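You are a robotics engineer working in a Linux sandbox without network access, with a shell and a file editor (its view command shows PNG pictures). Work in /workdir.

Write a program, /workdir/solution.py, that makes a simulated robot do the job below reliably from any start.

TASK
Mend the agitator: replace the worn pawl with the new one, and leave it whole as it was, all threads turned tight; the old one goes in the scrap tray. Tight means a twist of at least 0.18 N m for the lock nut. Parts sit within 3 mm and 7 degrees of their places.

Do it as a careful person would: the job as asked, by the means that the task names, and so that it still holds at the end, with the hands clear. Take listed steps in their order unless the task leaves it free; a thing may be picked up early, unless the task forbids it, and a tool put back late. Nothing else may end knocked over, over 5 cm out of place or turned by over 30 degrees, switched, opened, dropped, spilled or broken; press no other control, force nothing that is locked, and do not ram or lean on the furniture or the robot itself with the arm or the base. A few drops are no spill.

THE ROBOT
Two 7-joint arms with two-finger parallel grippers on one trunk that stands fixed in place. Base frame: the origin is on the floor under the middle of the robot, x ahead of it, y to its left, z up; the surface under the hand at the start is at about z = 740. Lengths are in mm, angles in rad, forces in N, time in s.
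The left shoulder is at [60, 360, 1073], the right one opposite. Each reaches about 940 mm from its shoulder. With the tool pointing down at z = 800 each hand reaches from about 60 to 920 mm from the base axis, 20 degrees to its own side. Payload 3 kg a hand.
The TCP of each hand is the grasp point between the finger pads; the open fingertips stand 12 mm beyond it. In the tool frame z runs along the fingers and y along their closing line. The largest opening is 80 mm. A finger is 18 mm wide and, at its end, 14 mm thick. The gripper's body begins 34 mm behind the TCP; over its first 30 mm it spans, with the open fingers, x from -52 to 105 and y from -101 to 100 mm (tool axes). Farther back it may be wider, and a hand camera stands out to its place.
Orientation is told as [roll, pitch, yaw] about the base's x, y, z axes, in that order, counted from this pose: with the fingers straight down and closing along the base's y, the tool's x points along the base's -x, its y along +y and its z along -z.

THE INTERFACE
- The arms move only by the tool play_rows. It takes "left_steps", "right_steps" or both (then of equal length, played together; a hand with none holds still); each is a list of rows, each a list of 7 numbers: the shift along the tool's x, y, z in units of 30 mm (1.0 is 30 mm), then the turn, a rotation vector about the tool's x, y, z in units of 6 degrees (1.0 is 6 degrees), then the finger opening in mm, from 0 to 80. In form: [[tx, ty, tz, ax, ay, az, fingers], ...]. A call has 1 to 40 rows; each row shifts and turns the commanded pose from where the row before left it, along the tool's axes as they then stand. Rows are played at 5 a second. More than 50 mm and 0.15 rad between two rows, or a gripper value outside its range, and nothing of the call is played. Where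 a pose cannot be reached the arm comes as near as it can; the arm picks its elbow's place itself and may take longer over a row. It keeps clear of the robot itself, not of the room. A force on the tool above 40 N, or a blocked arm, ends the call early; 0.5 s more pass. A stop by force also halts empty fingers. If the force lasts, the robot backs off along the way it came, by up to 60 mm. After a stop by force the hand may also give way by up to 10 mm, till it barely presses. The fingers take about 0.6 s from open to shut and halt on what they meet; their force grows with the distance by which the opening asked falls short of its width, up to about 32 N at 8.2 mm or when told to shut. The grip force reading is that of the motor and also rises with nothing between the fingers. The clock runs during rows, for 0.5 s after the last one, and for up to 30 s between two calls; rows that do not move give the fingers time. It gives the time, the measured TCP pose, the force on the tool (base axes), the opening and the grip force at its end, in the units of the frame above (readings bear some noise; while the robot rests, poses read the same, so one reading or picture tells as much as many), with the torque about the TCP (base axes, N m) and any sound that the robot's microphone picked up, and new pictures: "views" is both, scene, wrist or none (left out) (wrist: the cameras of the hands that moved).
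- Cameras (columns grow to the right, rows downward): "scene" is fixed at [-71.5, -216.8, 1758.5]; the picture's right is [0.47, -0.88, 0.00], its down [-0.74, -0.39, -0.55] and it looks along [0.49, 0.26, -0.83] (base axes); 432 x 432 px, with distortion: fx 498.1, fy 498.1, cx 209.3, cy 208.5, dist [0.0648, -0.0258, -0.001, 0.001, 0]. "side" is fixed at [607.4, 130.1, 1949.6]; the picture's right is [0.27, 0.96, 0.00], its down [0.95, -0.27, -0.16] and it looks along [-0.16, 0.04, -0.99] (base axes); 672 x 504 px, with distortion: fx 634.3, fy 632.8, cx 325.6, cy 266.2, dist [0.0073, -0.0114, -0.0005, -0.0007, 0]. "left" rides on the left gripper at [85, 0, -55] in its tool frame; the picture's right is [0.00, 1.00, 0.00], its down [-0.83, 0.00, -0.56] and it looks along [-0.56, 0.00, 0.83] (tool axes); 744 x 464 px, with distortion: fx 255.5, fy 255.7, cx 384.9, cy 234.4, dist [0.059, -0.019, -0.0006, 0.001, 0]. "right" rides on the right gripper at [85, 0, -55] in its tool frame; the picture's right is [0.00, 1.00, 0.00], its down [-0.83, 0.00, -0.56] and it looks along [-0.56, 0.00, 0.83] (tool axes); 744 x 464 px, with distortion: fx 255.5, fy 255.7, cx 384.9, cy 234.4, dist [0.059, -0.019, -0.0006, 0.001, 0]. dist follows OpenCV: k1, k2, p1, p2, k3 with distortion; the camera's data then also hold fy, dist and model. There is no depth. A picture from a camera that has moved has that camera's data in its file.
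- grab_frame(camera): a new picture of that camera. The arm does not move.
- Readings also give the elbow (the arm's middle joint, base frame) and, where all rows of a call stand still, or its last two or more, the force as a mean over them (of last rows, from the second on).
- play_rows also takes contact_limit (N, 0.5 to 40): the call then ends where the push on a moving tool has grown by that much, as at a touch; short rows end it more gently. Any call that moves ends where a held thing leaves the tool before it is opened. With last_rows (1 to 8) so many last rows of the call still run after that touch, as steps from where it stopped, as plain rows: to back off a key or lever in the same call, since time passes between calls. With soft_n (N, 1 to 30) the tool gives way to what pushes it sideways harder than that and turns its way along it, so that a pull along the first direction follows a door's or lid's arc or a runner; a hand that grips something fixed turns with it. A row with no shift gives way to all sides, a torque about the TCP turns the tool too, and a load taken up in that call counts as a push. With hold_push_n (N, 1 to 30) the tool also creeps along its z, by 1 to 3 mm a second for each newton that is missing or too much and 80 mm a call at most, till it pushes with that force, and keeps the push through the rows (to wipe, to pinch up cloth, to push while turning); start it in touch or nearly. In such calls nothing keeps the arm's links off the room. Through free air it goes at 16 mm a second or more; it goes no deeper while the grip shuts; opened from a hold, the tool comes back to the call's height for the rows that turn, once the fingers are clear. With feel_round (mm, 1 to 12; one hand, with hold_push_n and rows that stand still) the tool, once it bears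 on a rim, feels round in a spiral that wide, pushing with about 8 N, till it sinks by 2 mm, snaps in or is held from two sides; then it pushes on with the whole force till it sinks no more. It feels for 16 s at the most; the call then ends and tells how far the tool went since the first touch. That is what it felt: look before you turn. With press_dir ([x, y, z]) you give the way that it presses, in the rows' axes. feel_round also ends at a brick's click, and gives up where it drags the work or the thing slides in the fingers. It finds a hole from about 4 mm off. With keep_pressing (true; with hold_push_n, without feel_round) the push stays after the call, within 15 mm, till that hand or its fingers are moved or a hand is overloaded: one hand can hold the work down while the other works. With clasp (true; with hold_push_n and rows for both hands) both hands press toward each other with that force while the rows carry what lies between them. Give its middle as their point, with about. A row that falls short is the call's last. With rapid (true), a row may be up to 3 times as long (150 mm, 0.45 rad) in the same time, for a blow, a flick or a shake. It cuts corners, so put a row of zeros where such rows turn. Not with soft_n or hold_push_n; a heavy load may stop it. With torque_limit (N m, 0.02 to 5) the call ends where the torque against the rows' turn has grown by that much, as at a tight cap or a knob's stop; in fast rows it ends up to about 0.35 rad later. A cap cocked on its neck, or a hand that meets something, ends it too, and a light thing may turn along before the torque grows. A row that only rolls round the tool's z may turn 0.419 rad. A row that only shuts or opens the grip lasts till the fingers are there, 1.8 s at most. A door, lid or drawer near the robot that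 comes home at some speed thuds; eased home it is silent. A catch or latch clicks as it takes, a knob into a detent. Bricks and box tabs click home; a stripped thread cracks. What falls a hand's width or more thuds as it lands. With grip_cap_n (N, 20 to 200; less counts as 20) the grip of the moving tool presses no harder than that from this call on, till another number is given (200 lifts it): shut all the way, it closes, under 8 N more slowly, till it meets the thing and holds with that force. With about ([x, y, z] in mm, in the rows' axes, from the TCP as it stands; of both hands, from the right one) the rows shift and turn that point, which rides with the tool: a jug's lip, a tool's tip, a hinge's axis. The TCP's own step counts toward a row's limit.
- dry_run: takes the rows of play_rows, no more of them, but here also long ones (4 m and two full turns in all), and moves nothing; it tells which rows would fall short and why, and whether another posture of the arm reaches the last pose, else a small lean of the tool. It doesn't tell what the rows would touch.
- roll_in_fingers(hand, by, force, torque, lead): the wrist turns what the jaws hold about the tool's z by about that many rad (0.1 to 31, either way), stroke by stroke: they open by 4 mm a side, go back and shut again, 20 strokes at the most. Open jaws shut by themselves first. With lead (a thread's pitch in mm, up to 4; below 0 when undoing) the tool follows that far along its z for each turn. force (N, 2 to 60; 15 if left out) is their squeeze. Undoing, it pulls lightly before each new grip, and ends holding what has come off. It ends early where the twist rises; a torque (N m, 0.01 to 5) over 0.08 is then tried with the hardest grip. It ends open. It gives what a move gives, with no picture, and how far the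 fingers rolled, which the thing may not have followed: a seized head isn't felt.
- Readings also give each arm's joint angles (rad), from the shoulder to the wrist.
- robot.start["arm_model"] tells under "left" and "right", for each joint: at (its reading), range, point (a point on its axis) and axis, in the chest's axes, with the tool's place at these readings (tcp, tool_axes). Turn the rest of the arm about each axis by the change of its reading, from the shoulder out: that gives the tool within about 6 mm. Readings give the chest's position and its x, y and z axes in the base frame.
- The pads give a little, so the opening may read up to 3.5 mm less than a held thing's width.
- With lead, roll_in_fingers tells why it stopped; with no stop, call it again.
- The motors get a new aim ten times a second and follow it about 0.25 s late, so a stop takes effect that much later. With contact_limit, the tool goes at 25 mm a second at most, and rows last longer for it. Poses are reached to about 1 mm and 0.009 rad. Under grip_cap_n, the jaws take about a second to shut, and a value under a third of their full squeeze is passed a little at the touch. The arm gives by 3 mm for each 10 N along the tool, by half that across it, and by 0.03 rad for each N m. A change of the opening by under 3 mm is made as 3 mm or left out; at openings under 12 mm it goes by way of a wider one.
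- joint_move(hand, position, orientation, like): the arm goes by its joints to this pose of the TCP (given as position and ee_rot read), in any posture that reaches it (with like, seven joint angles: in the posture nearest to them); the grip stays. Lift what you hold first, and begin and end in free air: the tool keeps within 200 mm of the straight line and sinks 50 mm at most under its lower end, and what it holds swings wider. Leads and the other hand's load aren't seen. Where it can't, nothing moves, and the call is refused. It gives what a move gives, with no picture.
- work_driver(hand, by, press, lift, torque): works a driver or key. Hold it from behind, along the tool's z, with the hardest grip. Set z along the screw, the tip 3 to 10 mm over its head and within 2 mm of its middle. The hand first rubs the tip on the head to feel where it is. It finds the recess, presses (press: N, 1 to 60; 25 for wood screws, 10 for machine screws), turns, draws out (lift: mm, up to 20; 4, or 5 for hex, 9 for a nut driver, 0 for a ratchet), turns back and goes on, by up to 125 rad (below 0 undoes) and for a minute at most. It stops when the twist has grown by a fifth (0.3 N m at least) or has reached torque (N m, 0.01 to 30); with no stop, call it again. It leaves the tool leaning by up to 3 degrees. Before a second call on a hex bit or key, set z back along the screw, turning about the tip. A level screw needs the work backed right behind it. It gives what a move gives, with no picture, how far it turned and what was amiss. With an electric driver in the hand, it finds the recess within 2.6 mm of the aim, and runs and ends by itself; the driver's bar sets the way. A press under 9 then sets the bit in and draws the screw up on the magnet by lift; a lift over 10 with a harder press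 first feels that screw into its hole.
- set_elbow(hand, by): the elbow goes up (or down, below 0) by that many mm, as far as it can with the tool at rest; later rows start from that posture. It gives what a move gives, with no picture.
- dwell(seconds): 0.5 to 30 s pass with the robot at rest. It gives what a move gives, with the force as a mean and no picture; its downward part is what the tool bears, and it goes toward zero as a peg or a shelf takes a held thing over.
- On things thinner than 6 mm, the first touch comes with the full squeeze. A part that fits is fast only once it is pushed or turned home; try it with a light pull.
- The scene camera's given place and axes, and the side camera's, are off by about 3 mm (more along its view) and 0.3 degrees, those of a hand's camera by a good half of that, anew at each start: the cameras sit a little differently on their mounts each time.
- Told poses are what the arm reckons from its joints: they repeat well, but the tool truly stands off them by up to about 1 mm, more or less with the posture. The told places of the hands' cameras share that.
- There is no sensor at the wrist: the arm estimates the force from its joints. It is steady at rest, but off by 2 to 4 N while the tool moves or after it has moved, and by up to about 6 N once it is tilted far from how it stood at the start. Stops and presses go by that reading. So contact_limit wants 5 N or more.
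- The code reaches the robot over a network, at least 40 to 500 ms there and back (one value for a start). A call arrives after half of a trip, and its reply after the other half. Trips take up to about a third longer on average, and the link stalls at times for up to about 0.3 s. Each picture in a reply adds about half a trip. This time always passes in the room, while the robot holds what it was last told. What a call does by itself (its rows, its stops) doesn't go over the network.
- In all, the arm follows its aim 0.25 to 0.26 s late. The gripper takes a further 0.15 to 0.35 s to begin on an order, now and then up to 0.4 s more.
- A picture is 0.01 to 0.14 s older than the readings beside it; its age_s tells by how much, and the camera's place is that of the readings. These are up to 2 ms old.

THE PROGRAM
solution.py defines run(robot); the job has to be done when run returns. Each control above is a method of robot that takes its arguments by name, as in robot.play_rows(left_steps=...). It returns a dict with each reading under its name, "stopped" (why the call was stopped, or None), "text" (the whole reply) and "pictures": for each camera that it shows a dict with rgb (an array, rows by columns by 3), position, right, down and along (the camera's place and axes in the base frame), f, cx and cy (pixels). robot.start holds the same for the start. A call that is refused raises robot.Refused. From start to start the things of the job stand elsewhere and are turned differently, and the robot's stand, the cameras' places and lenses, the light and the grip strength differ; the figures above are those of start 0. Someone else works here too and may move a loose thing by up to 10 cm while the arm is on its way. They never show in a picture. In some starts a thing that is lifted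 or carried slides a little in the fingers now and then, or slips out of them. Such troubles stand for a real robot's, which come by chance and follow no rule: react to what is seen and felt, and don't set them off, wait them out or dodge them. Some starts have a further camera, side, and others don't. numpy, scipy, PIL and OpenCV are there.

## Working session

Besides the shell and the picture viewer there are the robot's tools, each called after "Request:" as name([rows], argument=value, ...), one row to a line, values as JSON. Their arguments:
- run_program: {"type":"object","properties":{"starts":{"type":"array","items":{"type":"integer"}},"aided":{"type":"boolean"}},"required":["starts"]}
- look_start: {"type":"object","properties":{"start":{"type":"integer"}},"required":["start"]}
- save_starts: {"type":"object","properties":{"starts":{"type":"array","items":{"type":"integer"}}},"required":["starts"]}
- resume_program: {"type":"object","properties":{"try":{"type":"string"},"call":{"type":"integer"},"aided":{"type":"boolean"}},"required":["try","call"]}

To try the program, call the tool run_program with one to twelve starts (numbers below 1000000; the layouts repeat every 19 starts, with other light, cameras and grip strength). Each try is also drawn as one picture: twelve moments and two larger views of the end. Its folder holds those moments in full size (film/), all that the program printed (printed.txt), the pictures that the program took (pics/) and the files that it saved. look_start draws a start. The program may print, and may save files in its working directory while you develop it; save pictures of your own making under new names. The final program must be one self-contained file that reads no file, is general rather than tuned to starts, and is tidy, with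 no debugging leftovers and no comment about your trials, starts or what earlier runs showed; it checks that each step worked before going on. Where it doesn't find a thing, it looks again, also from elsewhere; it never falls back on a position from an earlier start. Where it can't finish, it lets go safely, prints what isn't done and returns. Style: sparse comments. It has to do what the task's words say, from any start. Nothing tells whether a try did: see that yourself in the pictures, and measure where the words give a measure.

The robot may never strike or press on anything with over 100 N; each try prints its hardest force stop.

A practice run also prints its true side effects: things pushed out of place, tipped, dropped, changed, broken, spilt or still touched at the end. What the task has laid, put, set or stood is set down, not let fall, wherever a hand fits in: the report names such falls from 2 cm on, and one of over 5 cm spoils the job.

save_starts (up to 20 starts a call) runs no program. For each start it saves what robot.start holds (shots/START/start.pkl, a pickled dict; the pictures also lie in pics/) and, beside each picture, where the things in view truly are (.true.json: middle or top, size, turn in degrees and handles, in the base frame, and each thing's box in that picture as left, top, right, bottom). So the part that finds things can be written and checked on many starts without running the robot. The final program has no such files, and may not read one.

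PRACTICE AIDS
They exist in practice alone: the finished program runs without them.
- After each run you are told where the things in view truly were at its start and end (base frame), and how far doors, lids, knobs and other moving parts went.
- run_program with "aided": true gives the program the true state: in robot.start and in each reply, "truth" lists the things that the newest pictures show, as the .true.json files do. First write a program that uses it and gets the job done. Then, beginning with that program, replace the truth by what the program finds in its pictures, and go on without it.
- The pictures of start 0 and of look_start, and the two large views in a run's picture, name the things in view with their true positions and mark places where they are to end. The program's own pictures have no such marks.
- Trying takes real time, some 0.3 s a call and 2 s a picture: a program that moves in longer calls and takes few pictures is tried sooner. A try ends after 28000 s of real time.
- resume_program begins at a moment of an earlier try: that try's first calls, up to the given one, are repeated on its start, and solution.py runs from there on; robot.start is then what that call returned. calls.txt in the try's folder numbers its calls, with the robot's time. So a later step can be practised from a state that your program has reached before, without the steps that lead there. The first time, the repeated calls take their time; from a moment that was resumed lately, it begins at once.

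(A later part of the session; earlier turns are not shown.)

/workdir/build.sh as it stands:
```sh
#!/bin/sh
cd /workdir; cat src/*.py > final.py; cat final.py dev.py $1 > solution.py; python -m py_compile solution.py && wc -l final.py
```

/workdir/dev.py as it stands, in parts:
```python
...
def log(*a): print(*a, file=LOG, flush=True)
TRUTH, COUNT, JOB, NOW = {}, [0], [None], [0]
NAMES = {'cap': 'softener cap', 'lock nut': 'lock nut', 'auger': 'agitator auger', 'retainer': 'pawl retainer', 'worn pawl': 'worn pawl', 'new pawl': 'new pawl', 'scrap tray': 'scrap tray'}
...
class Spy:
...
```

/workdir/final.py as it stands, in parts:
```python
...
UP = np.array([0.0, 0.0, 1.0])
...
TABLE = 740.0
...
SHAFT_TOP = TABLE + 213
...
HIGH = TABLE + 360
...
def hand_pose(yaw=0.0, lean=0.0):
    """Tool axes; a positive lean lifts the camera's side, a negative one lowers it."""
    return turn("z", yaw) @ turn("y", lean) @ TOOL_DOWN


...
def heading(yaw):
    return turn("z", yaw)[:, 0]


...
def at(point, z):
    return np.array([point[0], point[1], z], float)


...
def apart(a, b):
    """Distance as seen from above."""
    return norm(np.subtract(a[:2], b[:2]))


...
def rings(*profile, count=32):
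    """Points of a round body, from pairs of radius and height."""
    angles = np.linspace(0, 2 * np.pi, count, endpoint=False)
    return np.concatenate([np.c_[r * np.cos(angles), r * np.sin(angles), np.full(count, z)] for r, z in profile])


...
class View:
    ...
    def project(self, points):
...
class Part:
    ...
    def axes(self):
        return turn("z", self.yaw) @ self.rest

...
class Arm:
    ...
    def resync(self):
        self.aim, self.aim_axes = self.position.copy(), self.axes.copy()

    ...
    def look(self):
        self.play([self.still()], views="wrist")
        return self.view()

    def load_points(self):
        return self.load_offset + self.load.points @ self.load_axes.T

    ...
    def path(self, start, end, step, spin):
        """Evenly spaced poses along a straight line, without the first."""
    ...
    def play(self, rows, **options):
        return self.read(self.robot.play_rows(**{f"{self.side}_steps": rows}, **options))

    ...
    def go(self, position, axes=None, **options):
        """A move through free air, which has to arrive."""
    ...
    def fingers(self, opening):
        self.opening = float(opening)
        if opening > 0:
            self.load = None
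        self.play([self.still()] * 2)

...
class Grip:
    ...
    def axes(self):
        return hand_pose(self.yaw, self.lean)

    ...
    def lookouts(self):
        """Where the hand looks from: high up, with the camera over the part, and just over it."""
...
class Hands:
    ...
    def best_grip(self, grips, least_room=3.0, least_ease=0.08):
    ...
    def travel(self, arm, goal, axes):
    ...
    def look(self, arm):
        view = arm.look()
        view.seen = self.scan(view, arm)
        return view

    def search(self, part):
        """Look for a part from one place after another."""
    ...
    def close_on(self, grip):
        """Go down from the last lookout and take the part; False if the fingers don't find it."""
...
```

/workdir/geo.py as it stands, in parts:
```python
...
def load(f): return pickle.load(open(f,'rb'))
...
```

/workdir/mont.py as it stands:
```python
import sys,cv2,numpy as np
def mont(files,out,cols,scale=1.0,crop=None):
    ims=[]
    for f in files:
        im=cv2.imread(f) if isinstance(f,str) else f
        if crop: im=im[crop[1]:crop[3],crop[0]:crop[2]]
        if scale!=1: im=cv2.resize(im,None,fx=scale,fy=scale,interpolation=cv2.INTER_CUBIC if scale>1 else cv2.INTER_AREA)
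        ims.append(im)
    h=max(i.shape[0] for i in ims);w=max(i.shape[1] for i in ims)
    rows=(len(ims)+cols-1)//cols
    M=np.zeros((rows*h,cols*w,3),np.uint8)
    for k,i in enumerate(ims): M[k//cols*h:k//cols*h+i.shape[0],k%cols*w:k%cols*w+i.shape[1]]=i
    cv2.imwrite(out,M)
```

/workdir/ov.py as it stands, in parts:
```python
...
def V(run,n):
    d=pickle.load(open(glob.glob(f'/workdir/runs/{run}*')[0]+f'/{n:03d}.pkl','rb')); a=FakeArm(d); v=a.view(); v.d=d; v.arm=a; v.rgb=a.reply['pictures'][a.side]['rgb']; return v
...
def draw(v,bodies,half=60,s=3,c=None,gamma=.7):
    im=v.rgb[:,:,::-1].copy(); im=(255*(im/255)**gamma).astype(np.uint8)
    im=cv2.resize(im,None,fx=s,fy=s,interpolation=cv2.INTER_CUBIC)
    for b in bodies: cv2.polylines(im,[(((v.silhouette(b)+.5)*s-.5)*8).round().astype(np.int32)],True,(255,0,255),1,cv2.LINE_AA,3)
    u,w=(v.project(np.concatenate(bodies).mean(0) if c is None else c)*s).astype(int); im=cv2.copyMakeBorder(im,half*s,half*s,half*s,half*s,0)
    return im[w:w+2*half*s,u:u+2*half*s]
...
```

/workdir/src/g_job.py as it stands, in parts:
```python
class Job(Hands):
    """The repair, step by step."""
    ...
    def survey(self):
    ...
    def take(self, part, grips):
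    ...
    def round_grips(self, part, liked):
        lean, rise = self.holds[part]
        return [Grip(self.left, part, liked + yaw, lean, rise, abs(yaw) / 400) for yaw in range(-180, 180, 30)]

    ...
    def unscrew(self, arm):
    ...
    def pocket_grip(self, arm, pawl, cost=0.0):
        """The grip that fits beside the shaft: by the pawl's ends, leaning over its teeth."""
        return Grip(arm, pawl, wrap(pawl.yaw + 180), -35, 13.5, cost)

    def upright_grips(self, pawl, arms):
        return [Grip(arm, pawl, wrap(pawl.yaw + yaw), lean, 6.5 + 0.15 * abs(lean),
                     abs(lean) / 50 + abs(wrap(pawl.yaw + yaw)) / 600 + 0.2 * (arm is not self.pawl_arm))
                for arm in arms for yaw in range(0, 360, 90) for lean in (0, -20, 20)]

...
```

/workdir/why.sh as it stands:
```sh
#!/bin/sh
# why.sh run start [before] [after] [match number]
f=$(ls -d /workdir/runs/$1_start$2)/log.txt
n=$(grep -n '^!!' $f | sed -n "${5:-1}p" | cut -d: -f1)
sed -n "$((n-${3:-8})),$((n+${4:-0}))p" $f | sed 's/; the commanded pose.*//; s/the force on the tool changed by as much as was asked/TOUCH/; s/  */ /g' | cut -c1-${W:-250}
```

```bash
cd /workdir && echo == 16; W=200 ./why.sh 019 16 30 0; echo == 18;  W=200 ./why.sh 019 18 32 0
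```

```text
== 16
 pic 28 
* measure True pics [27, 28] match 0.97 new pawl table [660.6 -59.8 748.2] yaw 180 ERR [-0.4 -0.8 0.2] 0 (0.0cpu)
* inspect True right yaw 0 lean -35 new pawl table [660.6 -59.8 748.2] yaw 180 ERR [-0.4 -0.8 0.2] 0 (0.2cpu)
 #142 414s r play [657.7 -59.6 770.4] y0 l-35 w38.2 F[-0.8 1. 1. ] q[ 1. 0.9 -0.5 2. 0.1 -0.2 0.7] 
 #143 415s r play [658.1 -59.8 761.7] y0 l-35 w38.2 F[-1. 0.7 -0.6] q[ 1. 0.9 -0.5 2. 0.1 -0.2 0.7] {'contact_limit': 6} 
 #144 417s r play [658. -59.7 761.7] y0 l-35 w21.0 F[-0.9 0.7 -0.4] q[ 1. 0.9 -0.5 2. 0.1 -0.2 0.7] 
* close_on True [ 5.7 -0. 12.5] (0.0cpu)
 #146 418s r play [658. -59.4 800.9] y0 l-35 w21.0 F[0.3 0.3 0.2] q[ 1. 0.8 -0.6 2. 0.1 -0.1 0.7] 
 #147 422s r play [ 481.1 159.3 1115.5] y-0 l-35 w21.0 F[-0.8 1.3 -0.6] q[ 2.1 0.4 -1.2 1.9 -0.1 0.7 1. ] 
 #148 424s r play [480.6 159.5 895.2] y-0 l-35 w21.0 F[-0.8 0.3 0.5] q[ 1.8 0.8 -0.9 2. 0. 0.3 1.1] 
 #149 425s r play [480.4 159.6 895.5] y-0 l-35 w21.0 F[-0.7 0.2 0.3] q[ 1.8 0.8 -0.9 2. 0. 0.3 1.1] {'views': 'wrist'} 
 truth new pawl [483.0, 160.0, 880.0] -180.0 1
 pic 29 inhand err [1. 0.4 1.7] tilt 1
 #150 426s r play [480. 159.1 885.6] y-0 l-35 w21.0 F[-0.5 1.3 0.8] q[ 1.8 0.8 -0.9 2. 0.1 0.3 1.1] 
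 #151 427s r play [480.7 158.7 888.4] y-0 l-35 w21.0 F[-0.4 0.8 0.8] q[ 1.8 0.8 -0.9 2. 0.1 0.3 1.1] 
 #152 428s r play [480.6 159.5 885.9] y-0 l-35 w21.0 F[-0.8 1.9 0.4] q[ 1.8 0.8 -0.9 2. 0.1 0.3 1.1] 
 #153 430s r play [481.4 159.7 874.4] y-0 l-35 w21.0 F[0.1 1.5 2.5] q[ 1.8 0.8 -0.9 2. 0.1 0.3 1.1] {'contact_limit': 6} stopped in row 7 (right hand): TOUCH
 #154 431s r play [481.3 159.9 874.4] y-0 l-35 w21.0 F[0. 2.1 2. ] q[ 1.8 0.8 -0.9 2. 0.1 0.3 1.1] {'contact_limit': 6} stopped in row 3 (right hand): TOUCH
 #155 438s r play [481.4 158.8 874.3] y0 l-35 w21.0 F[-0.1 0.7 2.2] q[ 1.8 0.8 -0.9 2. 0.1 0.3 1.1] {'hold_push_n': 10, 'feel_round': 4} the right tool went since the first touch: [0.1, -1.3, 0.0] | s
 #156 439s r play [481.4 158.8 885.7] y0 l-35 w21.0 F[0.1 0.7 0.6] q[ 1.8 0.8 -0.9 2. 0.1 0.3 1.1] 
 #157 440s r play [481. 159.2 885.6] y0 l-35 w21.0 F[-0.3 0.5 1.1] q[ 1.8 0.8 -0.9 2. 0. 0.3 1.1] 
 #158 442s r play [481.7 159.3 874.2] y-0 l-35 w21.0 F[-1.4 1.6 1. ] q[ 1.8 0.8 -0.9 2. 0.1 0.3 1.1] {'contact_limit': 6} stopped in row 7 (right hand): TOUCH
 #159 443s r play [481.1 159. 874.1] y-0 l-35 w21.0 F[-1.4 1.8 1.6] q[ 1.8 0.8 -0.9 2. 0.1 0.3 1.1] {'contact_limit': 6} stopped in row 3 (right hand): TOUCH
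 #160 450s r play [481.1 160.2 874.3] y-1 l-35 w21.0 F[-0.8 -1.5 0.2] q[ 1.8 0.8 -0.9 2. 0.1 0.3 1.1] {'hold_push_n': 10, 'feel_round': 4} the right tool went since the first touch: [-0.2, 1.2, 0.0] |
 #161 452s r play [480.6 160.7 885.6] y-1 l-35 w21.0 F[-2.4 0.5 0.7] q[ 1.8 0.8 -0.9 2. 0. 0.3 1.1] 
 #162 452s r play [481. 159. 885.1] y-0 l-35 w21.0 F[-1.9 1.6 0.7] q[ 1.8 0.8 -0.9 2. 0. 0.3 1.1] 
 #163 454s r play [481.3 159.8 874. ] y-0 l-35 w21.0 F[ 0.6 -0.3 0.2] q[ 1.8 0.8 -0.9 2. 0.1 0.3 1.1] {'contact_limit': 6} stopped in row 6 (right hand): TOUCH
 #164 456s r play [481.3 159.8 874. ] y-0 l-35 w21.0 F[ 0.8 1. -0.6] q[ 1.8 0.8 -0.9 2. 0.1 0.3 1.1] {'contact_limit': 6} stopped in row 3 (right hand): TOUCH
 #165 462s r play [481.3 159. 874.3] y-0 l-35 w21.0 F[-1. 0.6 1.4] q[ 1.8 0.8 -0.9 2. 0.1 0.3 1.1] {'hold_push_n': 10, 'feel_round': 4} the right tool went since the first touch: [0.2, -0.9, 0.0] | st
 #166 464s r play [481.9 158.9 885.5] y-0 l-35 w21.0 F[-0.2 1. 0.1] q[ 1.8 0.8 -0.9 2. 0. 0.3 1.1] 
!! insert Failed the new pawl does not go into its place
== 18
 #189 470s l play [600.6 570.8 826.4] y0 l0 w55.8 F[0.6 1.2 0.9] q[-0.3 0.5 -0. 2.1 0. 0.6 -0.4] 
* close_on True [ 0.4 -0. 40.4] (0.0cpu)
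 #191 470s l play [600.3 570.6 845.5] y0 l0 w55.8 F[ 1.7 0.1 -1.5] q[-0.3 0.4 -0. 2.1 0. 0.6 -0.4] 
 #192 475s l play [ 660.1 110.4 1098.9] y0 l0 w55.8 F[ 1.3 0.6 -2.7] q[ 0.2 0.3 0.2 1.6 -0.1 1.2 0.4] 
 #193 476s l play [ 661. 110.5 1058.4] y-0 l0 w55.8 F[0.1 0.9 0. ] q[ 0.2 0.3 0.2 1.7 -0.1 1.2 0.4] 
 #194 477s l play [ 661. 110.5 1058.3] y-0 l0 w55.8 F[ 0.4 0.8 -0.2] q[ 0.2 0.3 0.2 1.7 -0.1 1.2 0.4] {'views': 'wrist'} 
 truth agitator auger [660.0, 110.0, 1018.0] -91.0 0
 pic 39 inhand err [ 0.5 -0.5 -0.1] tilt 0
 #195 478s l play [ 661.3 110.4 1047.7] y-0 l0 w55.8 F[0. 1.1 0.4] q[ 0.2 0.3 0.2 1.7 -0.1 1.1 0.4] 
 #196 478s l play [ 660. 110.1 1051. ] y0 l0 w55.8 F[ 0.4 1.6 -0.8] q[ 0.2 0.3 0.2 1.7 -0.1 1.1 0.5] 
 #197 479s l play [ 660.2 110. 1048.3] y-0 l-0 w55.8 F[ 0.5 -0.2 -0.7] q[ 0.2 0.3 0.2 1.7 -0.1 1.1 0.4] 
 #198 488s l play [660.7 110.3 928.3] y-0 l-0 w55.5 F[ 0.4 -1. 0. ] q[ 0.2 0.5 0.2 1.8 -0.1 0.9 0.5] {'contact_limit': 6} 
 #199 489s l play [661.3 110.3 925.1] y-0 l-0 w55.5 F[ 0.1 -1.1 0.9] q[ 0.2 0.5 0.2 1.8 -0.1 0.9 0.5] {'contact_limit': 6} stopped in row 4 (left hand): TOUCH
 #200 490s l play [661.2 110. 925.1] y-0 l-0 w55.5 F[ 0. -0.7 1.2] q[ 0.2 0.5 0.2 1.8 -0.1 0.9 0.5] {'contact_limit': 6} stopped in row 3 (left hand): TOUCH
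 #201 497s l play [659.3 109.9 925.1] y0 l-1 w55.5 F[ 0.9 -0.4 -1.8] q[ 0.2 0.5 0.2 1.8 -0.1 0.9 0.5] {'hold_push_n': 10, 'feel_round': 4} the left tool went since the first touch: [-1.9, 0.0, 0.1] | 
 #202 502s l play [ 660.2 110.1 1047.7] y0 l-1 w55.5 F[ 1.4 0.1 -3. ] q[ 0.2 0.3 0.2 1.7 -0.1 1.1 0.5] 
 #203 503s l play [ 660.4 110. 1047.2] y0 l0 w55.5 F[ 1.7 0.4 -1.6] q[ 0.2 0.3 0.2 1.7 -0.1 1.1 0.4] 
 #204 512s l play [661.2 109.5 931.7] y0 l0 w55.5 F[ 0.6 -0.2 -0.6] q[ 0.2 0.5 0.2 1.8 -0.1 0.9 0.5] {'contact_limit': 6} 
 #205 513s l play [661. 109.5 925.1] y0 l-0 w55.5 F[ 0.9 -0.5 1.4] q[ 0.2 0.5 0.2 1.8 -0.1 0.9 0.5] {'contact_limit': 6} stopped in row 4 (left hand): TOUCH
 #206 515s l play [660.5 109.6 925. ] y0 l-0 w55.5 F[ 0.9 -0.3 0.8] q[ 0.2 0.5 0.2 1.8 -0.1 0.9 0.5] {'contact_limit': 6} stopped in row 3 (left hand): TOUCH
 #207 521s l play [659.4 110. 924.6] y-0 l-1 w55.5 F[ 2.2 -0.2 -1.6] q[ 0.2 0.5 0.2 1.8 -0.1 0.8 0.5] {'hold_push_n': 10, 'feel_round': 4} the left tool went since the first touch: [-1.9, 0.5, -0.3] |
 #208 527s l play [ 660.1 110.4 1046.6] y-0 l-1 w55.5 F[ 0.3 -0.1 -1.6] q[ 0.2 0.3 0.2 1.7 -0.1 1.1 0.4] 
 #209 528s l play [ 660.9 110.3 1047.9] y-0 l-0 w55.5 F[-1.3 0.6 -0.9] q[ 0.2 0.3 0.2 1.7 -0.1 1.1 0.4] 
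 #210 528s l play [ 661. 109.3 1052.1] y-0 l0 w55.5 F[-1. 0.9 -1.4] q[ 0.2 0.3 0.2 1.7 -0.1 1.1 0.4] 
 #211 529s l play [ 659.9 109.6 1047.2] y-0 l0 w55.5 F[ 0.2 0.3 -0.5] q[ 0.2 0.3 0.2 1.7 -0.1 1.1 0.4] 
 #212 530s l play [ 660.2 110.4 1050.8] y-0 l-0 w55.5 F[ 0.6 0.4 -1.4] q[ 0.2 0.3 0.2 1.7 -0.1 1.1 0.4] 
 #213 531s l play [ 660.3 109.9 1048.1] y-0 l-0 w55.5 F[ 0.4 -0.1 -0.8] q[ 0.2 0.3 0.2 1.7 -0.1 1.1 0.4] 
 #214 539s l play [660.3 110.2 927.4] y-0 l-0 w55.5 F[ 0. -0.5 -1.1] q[ 0.2 0.5 0.2 1.8 -0.1 0.9 0.5] {'contact_limit': 6} 
 #215 541s l play [660.7 110. 924.6] y-0 l-0 w55.5 F[ 0.9 -0.7 0.3] q[ 0.2 0.5 0.2 1.8 -0.1 0.9 0.5] {'contact_limit': 6} stopped in row 4 (left hand): TOUCH
 #216 542s l play [661.2 109.8 924.6] y-0 l-0 w55.5 F[0. 0. 0.5] q[ 0.2 0.5 0.2 1.8 -0.1 0.9 0.5] {'contact_limit': 6} stopped in row 3 (left hand): TOUCH
 #217 548s l play [659.3 110.1 924.4] y0 l-1 w55.5 F[ 0.6 -0.2 -0.7] q[ 0.2 0.5 0.2 1.8 -0.1 0.9 0.5] {'hold_push_n': 10, 'feel_round': 4} the left tool went since the first touch: [-1.8, 0.4, 0.1] | 
 #218 554s l play [ 658.3 109.6 1047.3] y0 l-1 w55.5 F[ 0.3 -0.2 -2.1] q[ 0.2 0.3 0.2 1.7 -0.1 1.1 0.4] 
!! insert Failed the auger does not go into its place
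```

```bash
cd /workdir && python -c "
import pickle,numpy as np
s=pickle.load(open('shots/0/start.pkl','rb')); print(np.round(s['arm_model']['left']['range'],2).tolist())"; grep -H "DRY\|out of reach\|leant\|blocked\|force stop" runs/019*/log.txt | sed 's/runs.019_start//; s/.log.txt: */ /; s/F\[[^]]*\]//; s/  */ /g' | cut -c1-230 | head -50; echo; grep -H "^!!.*Dropped" runs/019*/log.txt | sed 's/runs.019_start//; s/.log.txt:/ /' | cut -c1-100
```

```text
[[-2.86, 2.86], [-1.73, 1.73], [-2.86, 2.86], [0.1, 3.04], [-2.86, 2.86], [-0.58, 3.12], [-3.65, 2.08]]
0 #146 428s r play [ 441.9 -334.3 830.4] y30 l-35 w38.1 q[ 2. -0.5 -2.2 3. -0. -0.6 -0.8] right hand out of reach, approached as far as the arm can: row 3 (row 3: joint 6 at its end (1 is at the shoulder); short by 13.0 mm and 0.0
0 #148 430s r play [ 442.7 -333.4 827.2] y31 l-35 w38.1 q[ 2. -0.6 -2.2 3. -0. -0.6 -0.9] right hand out of reach, approached as far as the arm can: row 1 (row 1: joint 6 at its end (1 is at the shoulder); short by 18.0 mm and 0.0
10 #81 DRY left hand would fall short: row 3, 4, 5, 6, 7, 8, 9, 10, 11, 12 (row 3: the arm is stretched; short by 24.0 mm and 0.384 rad; another posture of the arm reaches
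14 #175 475s l play [638.2 638.3 896.8] y58 l43 w45.1 q[-0.5 1. -0.2 0.9 0.5 1.9 0.4] the left wrist leant on something, up to 39 N | stops so far: 1 | stopped in row 17 (left hand): the arm was blocked; the commanded pose is now 
14 #176 476s l play [638.6 638.2 896.2] y58 l43 w45.1 q[-0.5 1. -0.2 0.9 0.4 1.9 0.4] the left wrist leant on something, up to 14 N | stops so far: 1
14 #177 478s l play [637.6 638.3 896.3] y58 l43 w57.2 q[-0.5 1. -0.2 1. 0.4 1.9 0.4] the left wrist leant on something, up to 6 N | stops so far: 1
14 #179 481s l play [ 614.3 626.8 1099.5] y58 l43 w57.2 q[-0.5 0.8 -0.2 0.8 0.5 2.2 0.5] the left wrist leant on something, up to 8 N | stops so far: 1
2 #118 DRY right hand would fall short: row 8 (row 8: joint 7 at its end (1 is at the shoulder); short by 21.0 mm and 0.244 rad; another posture of the arm reaches the las
2 #131 DRY right hand would fall short: row 2, 3, 4, 5, 6, 7 (row 2: joint 7 at its end (1 is at the shoulder); short by 6.0 mm and 0.087 rad; another posture of the arm r
3 #139 DRY right hand would fall short: row 10, 11 (row 10: joint 2, 7 at its end (1 is at the shoulder); short by 16.0 mm and 0.436 rad; another posture of the arm reache
3 #148 DRY right hand would fall short: row 3, 4, 5, 6, 7 (row 3: joint 7 at its end (1 is at the shoulder); short by 11.0 mm and 0.332 rad; another posture of the arm rea
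3 #182 DRY left hand would fall short: row 4, 5, 6, 7, 8, 9, 10 (row 4: joint 7 at its end (1 is at the shoulder); short by 31.0 mm and 0.297 rad; another posture of the a
8 #106 DRY left hand would fall short: row 3, 4, 5, 6, 7, 8, 9, 10, 11 (row 3: the arm is stretched; short by 23.0 mm and 0.349 rad; another posture of the arm reaches the

1 !! take_off Dropped the auger slipped out of the fingers
8 !! put_on_table Dropped the auger slipped out of the fingers
8 !! take_off Dropped the auger slipped out of the fingers
```

```bash
cd /workdir && for s in 1 9; do echo == $s; W=200 ./why.sh 019 $s 4 16 | grep -v "pic"; done; echo; grep -H "inhand" runs/019*/log.txt | sed 's/runs.019_start//; s/.log.txt: */ /; s/\[ */[/' | python -c "
import sys,re
for l in sys.stdin:
    e=[float(x) for x in re.search(r'\[(.*)\]',l).group(1).split()]; t=int(l.split()[-1])
    if max(map(abs,e))>1.65 or 1<t<33 or t>36: print(l,end='')"
```

```text
== 1
 #68 300s l play [659.9 161.1 921.7] y-0 l0 w55.5 F[0.3 1.3 1.9] q[ 0.3 0.4 0. 1.9 -0. 0.8 0.3] 
* close_on True [-0.2 -0. 39.8] (0.0cpu)
 #69 303s l play [659.6 161.2 941.8] y-0 l0 w55.5 F[ 0.3 1.3 -3.5] q[ 0.3 0.4 0. 1.9 -0. 0.9 0.3] 
 #70 304s l play [659.7 161.4 983. ] y-0 l-0 w24.8 F[-1.6 1.3 -0.7] q[ 0.3 0.3 0. 1.9 -0. 1. 0.3] stopped in row 6 (left hand): the held thing left the tool
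!! take_off Dropped the auger slipped out of the fingers
 #71 307s l play [659.7 161.5 983.2] y-0 l-0 w65.9 F[-1.9 1.4 -1.1] q[ 0.3 0.3 0. 1.9 -0. 1. 0.3] 
 #72 308s l play [ 659.5 161.7 1023.2] y-0 l-0 w65.9 F[ 0.4 0.1 -0.3] q[ 0.3 0.3 0. 1.8 -0. 1. 0.3] 
 #74 310s l play [ 660.4 161.8 1010.1] y-0 l-0 w65.9 F[-0.7 1.3 0.3] q[ 0.3 0.3 0. 1.8 -0. 1. 0.3] 
 #75 311s l play [ 660.4 161.9 1010. ] y-0 l-0 w65.9 F[-0.4 1.4 0.4] q[ 0.3 0.3 0. 1.8 -0. 1. 0.3] {'views': 'wrist'} 
 #77 314s l play [ 659.9 161.4 1009.6] y-90 l0 w65.9 F[-0.9 0.7 0.7] q[ 0.1 0.3 0.2 1.8 -0.1 1. -1.2] 
 #78 316s l play [ 659.9 161.4 1009.6] y-90 l0 w65.9 F[-1. 0.7 0.7] q[ 0.1 0.3 0.2 1.8 -0.1 1. -1.2] {'views': 'wrist'} 
 #80 321s l play [ 659.8 161.6 1009.7] y90 l-0 w65.9 F[ 0.8 1.6 -3.4] q[ 0.4 0.3 -0.1 1.8 0. 1. 1.9] 
 #81 322s l play [ 659.8 161.7 1009.9] y90 l-0 w65.9 F[ 0.7 1.7 -3.4] q[ 0.4 0.3 -0.1 1.8 0. 1. 1.9] {'views': 'wrist'} 
 truth lock nut [539.0, 570.0, 748.0] -90.0 0
 #84 327s l play [ 540. -100.1 1010. ] y0 l-0 w65.9 F[-0.6 0.3 0.1] q[ 0.6 0.4 0.2 1.7 -0.1 1.1 0.8] 
 #85 328s l play [ 540. -100. 1010.1] y0 l-0 w65.9 F[-0.6 0.3 -0.3] q[ 0.6 0.4 0.2 1.7 -0.1 1.1 0.8] {'views': 'wrist'} 
 #87 332s l play [ 540.8 421.3 1008.8] y-0 l0 w65.9 F[-1.2 -0.3 -0.3] q[ 0.1 -0.1 -0.2 2.4 -0. 0.9 -0.1] 
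== 9

13 pic 33 inhand err [-2.   0.4  1. ] tilt 0
16 pic 29 inhand err [1.  0.4 1.7] tilt 1
16 pic 30 inhand err [2.8 -0.4  5.4] tilt 2
3 pic 14 inhand err [-0.1  0.6 -1.7] tilt 1
7 pic 21 inhand err [-0.4  0.7  1.8] tilt 35
8 pic 18 inhand err [0.8 -0.6  2.5] tilt 0
9 pic 14 inhand err [-0.1  0.  -1.7] tilt 0sed: invalid option -- '4'
Usage: sed [OPTION]... {script-only-if-no-other-script} [input-file]...

  -n, --quiet, --silent
                 suppress automatic printing of pattern space
      --debug
                 annotate program execution
  -e script, --expression=script
                 add the script to the commands to be executed
  -f script-file, --file=script-file
                 add the contents of script-file to the commands to be executed
  --follow-symlinks
                 follow symlinks when processing in place
  -i[SUFFIX], --in-place[=SUFFIX]
                 edit files in place (makes backup if SUFFIX supplied)
  -l N, --line-length=N
                 specify the desired line-wrap length for the 'l' command
  --posix
                 disable all GNU extensions.
  -E, -r, --regexp-extended
                 use extended regular expressions in the script
                 (for portability use POSIX -E).
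  -s, --separate
                 consider files as separate rather than as a single,
                 continuous long stream.
      --sandbox
                 operate in sandbox mode (disable e/r/w commands).
  -u, --unbuffered
                 load minimal amounts of data from the input files and flush
                 the output buffers more often
  -z, --null-data
                 separate lines by NUL characters
      --help     display this help and exit
      --version  output version information and exit

If no -e, --expression, -f, or --file option is given, then the first
non-option argument is taken as the sed script to interpret.  All
remaining arguments are names of input files; if no input files are
specified, then the standard input is read.

GNU sed home page: <https://www.gnu.org/software/sed/>.
General help using GNU software: <https://www.gnu.org/gethelp/>.
```

```bash
cd /workdir && cat > t.py <<'E'
from ov import *
ims=[]
for run,n in [('019_start13',18),('019_start13',19),('019_start13',24),('019_start13',15)]:
    v=V(run,n); A=at(v.d['axis'],TABLE)
    print(n,v.origin-A)
    ims.append(draw(v,[A+rings((108.7,12)),A+rings((37.6,115)),A+rings((50,90)),A+rings((60,25))],half=190,s=2,gamma=1,c=A+[0,0,50]))
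mont(ims,'v/a.png',2,.85)
E
python t.py
```

```text
18 [-23.3    0.56 303.94]
19 [-152.92   -1.31  264.4 ]
24 [  -5.08 -320.78  124.62]
15 [ -1.23  59.62 380.17]Traceback (most recent call last):
  File "/workdir/t.py", line 7, in <module>
    mont(ims,'v/a.png',2,.85)
    ~~~~^^^^^^^^^^^^^^^^^^^^^
  File "/workdir/mont.py", line 7, in mont
    if scale!=1: im=cv2.resize(im,None,fx=scale,fy=scale,interpolation=cv2.INTER_CUBIC if scale>1 else cv2.INTER_AREA)
                    ~~~~~~~~~~^^^^^^^^^^^^^^^^^^^^^^^^^^^^^^^^^^^^^^^^^^^^^^^^^^^^^^^^^^^^^^^^^^^^^^^^^^^^^^^^^^^^^^^^
cv2.error: OpenCV(4.12.0) /io/opencv/modules/imgproc/src/resize.cpp:4208: error: (-215:Assertion failed) !ssize.empty() in function 'resize'
```

View /workdir/v/a.png

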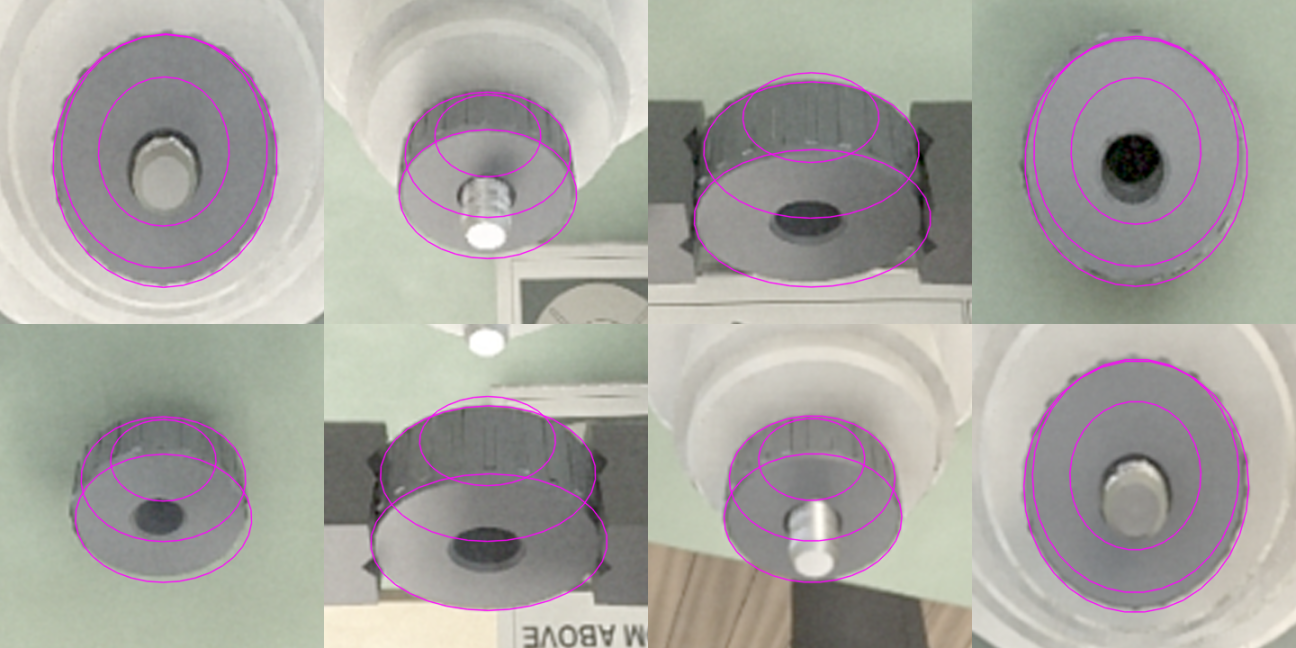

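```bash
cd /workdir && cat > t.py <<'E'
from ov import *
ims=[]
for run,n in [('019_start13',18),('019_start13',19),('019_start16',21),('019_start13',8)]:
    v=V(run,n); A=at(v.d['axis'],TABLE)
    print(n,v.origin-A, v.project(A))
    im=v.rgb[:,:,::-1].copy()
    ims.append(im)
mont(ims,'v/a.png',2,1)
E
python t.py
```

```text
18 [-23.3    0.56 303.94] [383.99  84.71]
19 [-152.92   -1.31  264.4 ] [386.62  16.2 ]
21 [ -45.08 -389.44  211.13] [399.54 368.25]
8 [-113.89  279.82  144.81] [-16.52 251.61]
```

View /workdir/v/a.png

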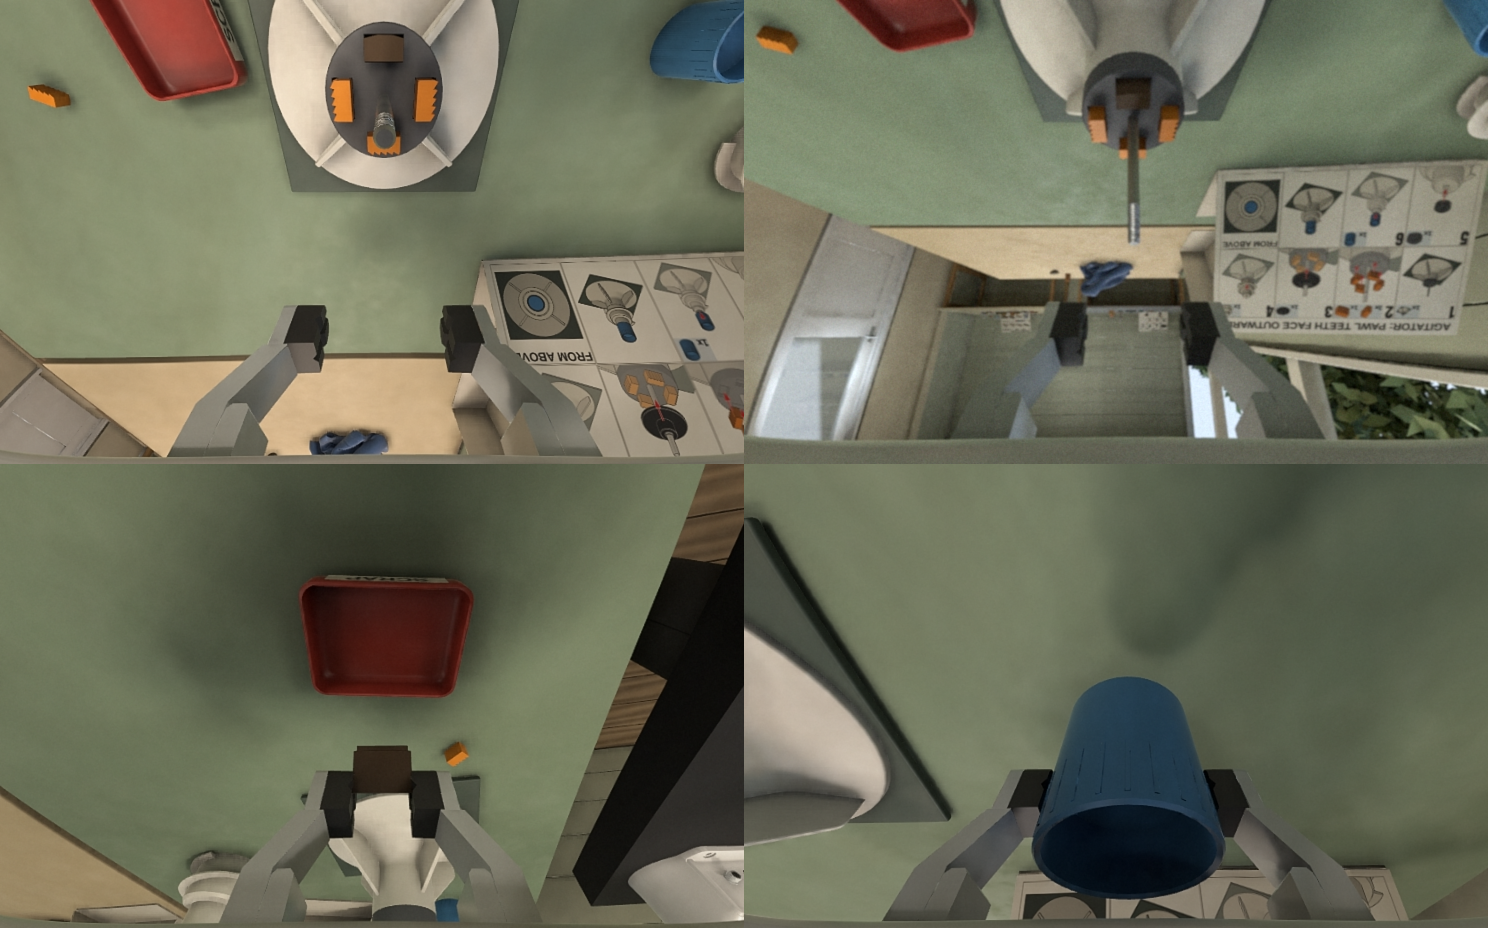

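```bash
cd /workdir && cat > drops.py <<'E'


def drop_one(job, arm, part, rng, bearing):
    r = rng.choice([4, 15, 30, 50, 70, 90, 140]); d = heading(bearing)
    name = NAMES[part.name]; z = arm.aim[2]; w = min(80., arm.load_width + 25)
    start = arm.aim.copy(); arm.load = None
    if r < 20:
        arm.go(start + r * d); arm.fingers(w)
    else:
        lead = (r - 20) % 28
        if lead > 2: arm.go(start + lead * d)
        rows = arm.rows(arm.path((arm.aim, arm.aim_axes), (arm.aim + 167 * d, arm.aim_axes), 28, 8))
        for k, row in enumerate(rows):
            if k >= (r - 20) // 28: row[6] = w
        arm.opening = w; arm.play(rows); arm.resync()
    part.place = 'tray'
    arm.opening = 80.; job.robot.dwell(seconds=3)
    TRUTH.pop(name, None)
    arm.go(at(arm.aim, HIGH))
    first = COUNT[0] + 1
    for yaw in (0, -90, 90):
        try: arm.go(at(job.room.axis + [-40, 0, 0] + 40 * heading(yaw), HIGH), hand_pose(yaw)); arm.look()
        except Failed: pass
    if name not in TRUTH: job.robot.grab_frame(camera='scene')
    t = TRUTH.get(name)
    if t:
        rel = np.array(t[0]) - job.room.axis
        log(f'DROP {part.name:10} r={r:3} from z={z-740:.0f} -> R={np.hypot(*rel[:2]):.0f} rel={rel} tilt={t[2]} pics {first}')
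        try:
            if np.hypot(*rel[:2]) < 330 and rel[2] > 0:
                for yaw in (0, 90):
                    arm.go(at(np.array(t[0]) + 50 * heading(yaw), TABLE + 290), hand_pose(yaw)); arm.look()
        except Failed: pass
    else: log(f'DROP {part.name:10} r={r:3} from z={z-740:.0f} -> unseen pics {first}')
    arm.go(at(arm.aim, HIGH))
    return t

def run(robot):
    try:
        job = Job(Spy(robot)); rng = np.random.default_rng(int(abs(robot.start['left_position'][0] * 1000 + robot.start['right_position'][1] * 10)))
        job.survey()
        for part in job.stack:
            for _ in range(3):
                grip = job.take(part, lambda: job.round_grips(part, 90 if part is job.retainer else 0)); arm = grip.arm
                if part is job.nut and not _: job.unscrew(arm)
                start = arm.aim
                arm.go(start + 20 * UP, step=2)
                arm.go(at(start, max(start[2] + 30, SHAFT_TOP + 20 - (arm.load_points() @ arm.axes.T)[:, 2].min())), step=8)
                t = drop_one(job, arm, part, rng, rng.uniform(70, 140))
                if not t or apart(t[0], job.room.axis) > 25 or t[0][2] < 860: break
                part.place = 'seat'; part.seat = t[0][2]
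        for yaw in (180, 90, 270):
            pawl = job.worn; pawl.yaw = yaw; pawl.place = 'seat'; pawl.centre = at(job.room.axis + 26 * heading(yaw), pawl.seat)
            arm = job.left
            if yaw != 180: break
            for arm in (job.right, job.left):
                grip = job.best_grip([job.pocket_grip(arm, pawl)])
                if grip: break
            arm.opening = 38.; job.travel(arm, grip.lookouts()[0], grip.axes); arm.go(grip.lookouts()[1]); job.close_on(grip)
            arm.go(arm.aim + 24 * UP, step=2)
            drop_one(job, arm, pawl, rng, rng.uniform(150, 230))
        pawl = job.new
        grip = job.take(pawl, lambda: job.upright_grips(pawl, job.arms)); arm = grip.arm
        job.travel(arm, at(job.room.axis + [-60, -150, 0], 885), grip.axes)
        drop_one(job, arm, pawl, rng, 270)
    except Exception:
        log(traceback.format_exc()); print('CRASH', traceback.format_exc()[-100:])
E
./build.sh drops.py
```

```text
1292 final.py
```

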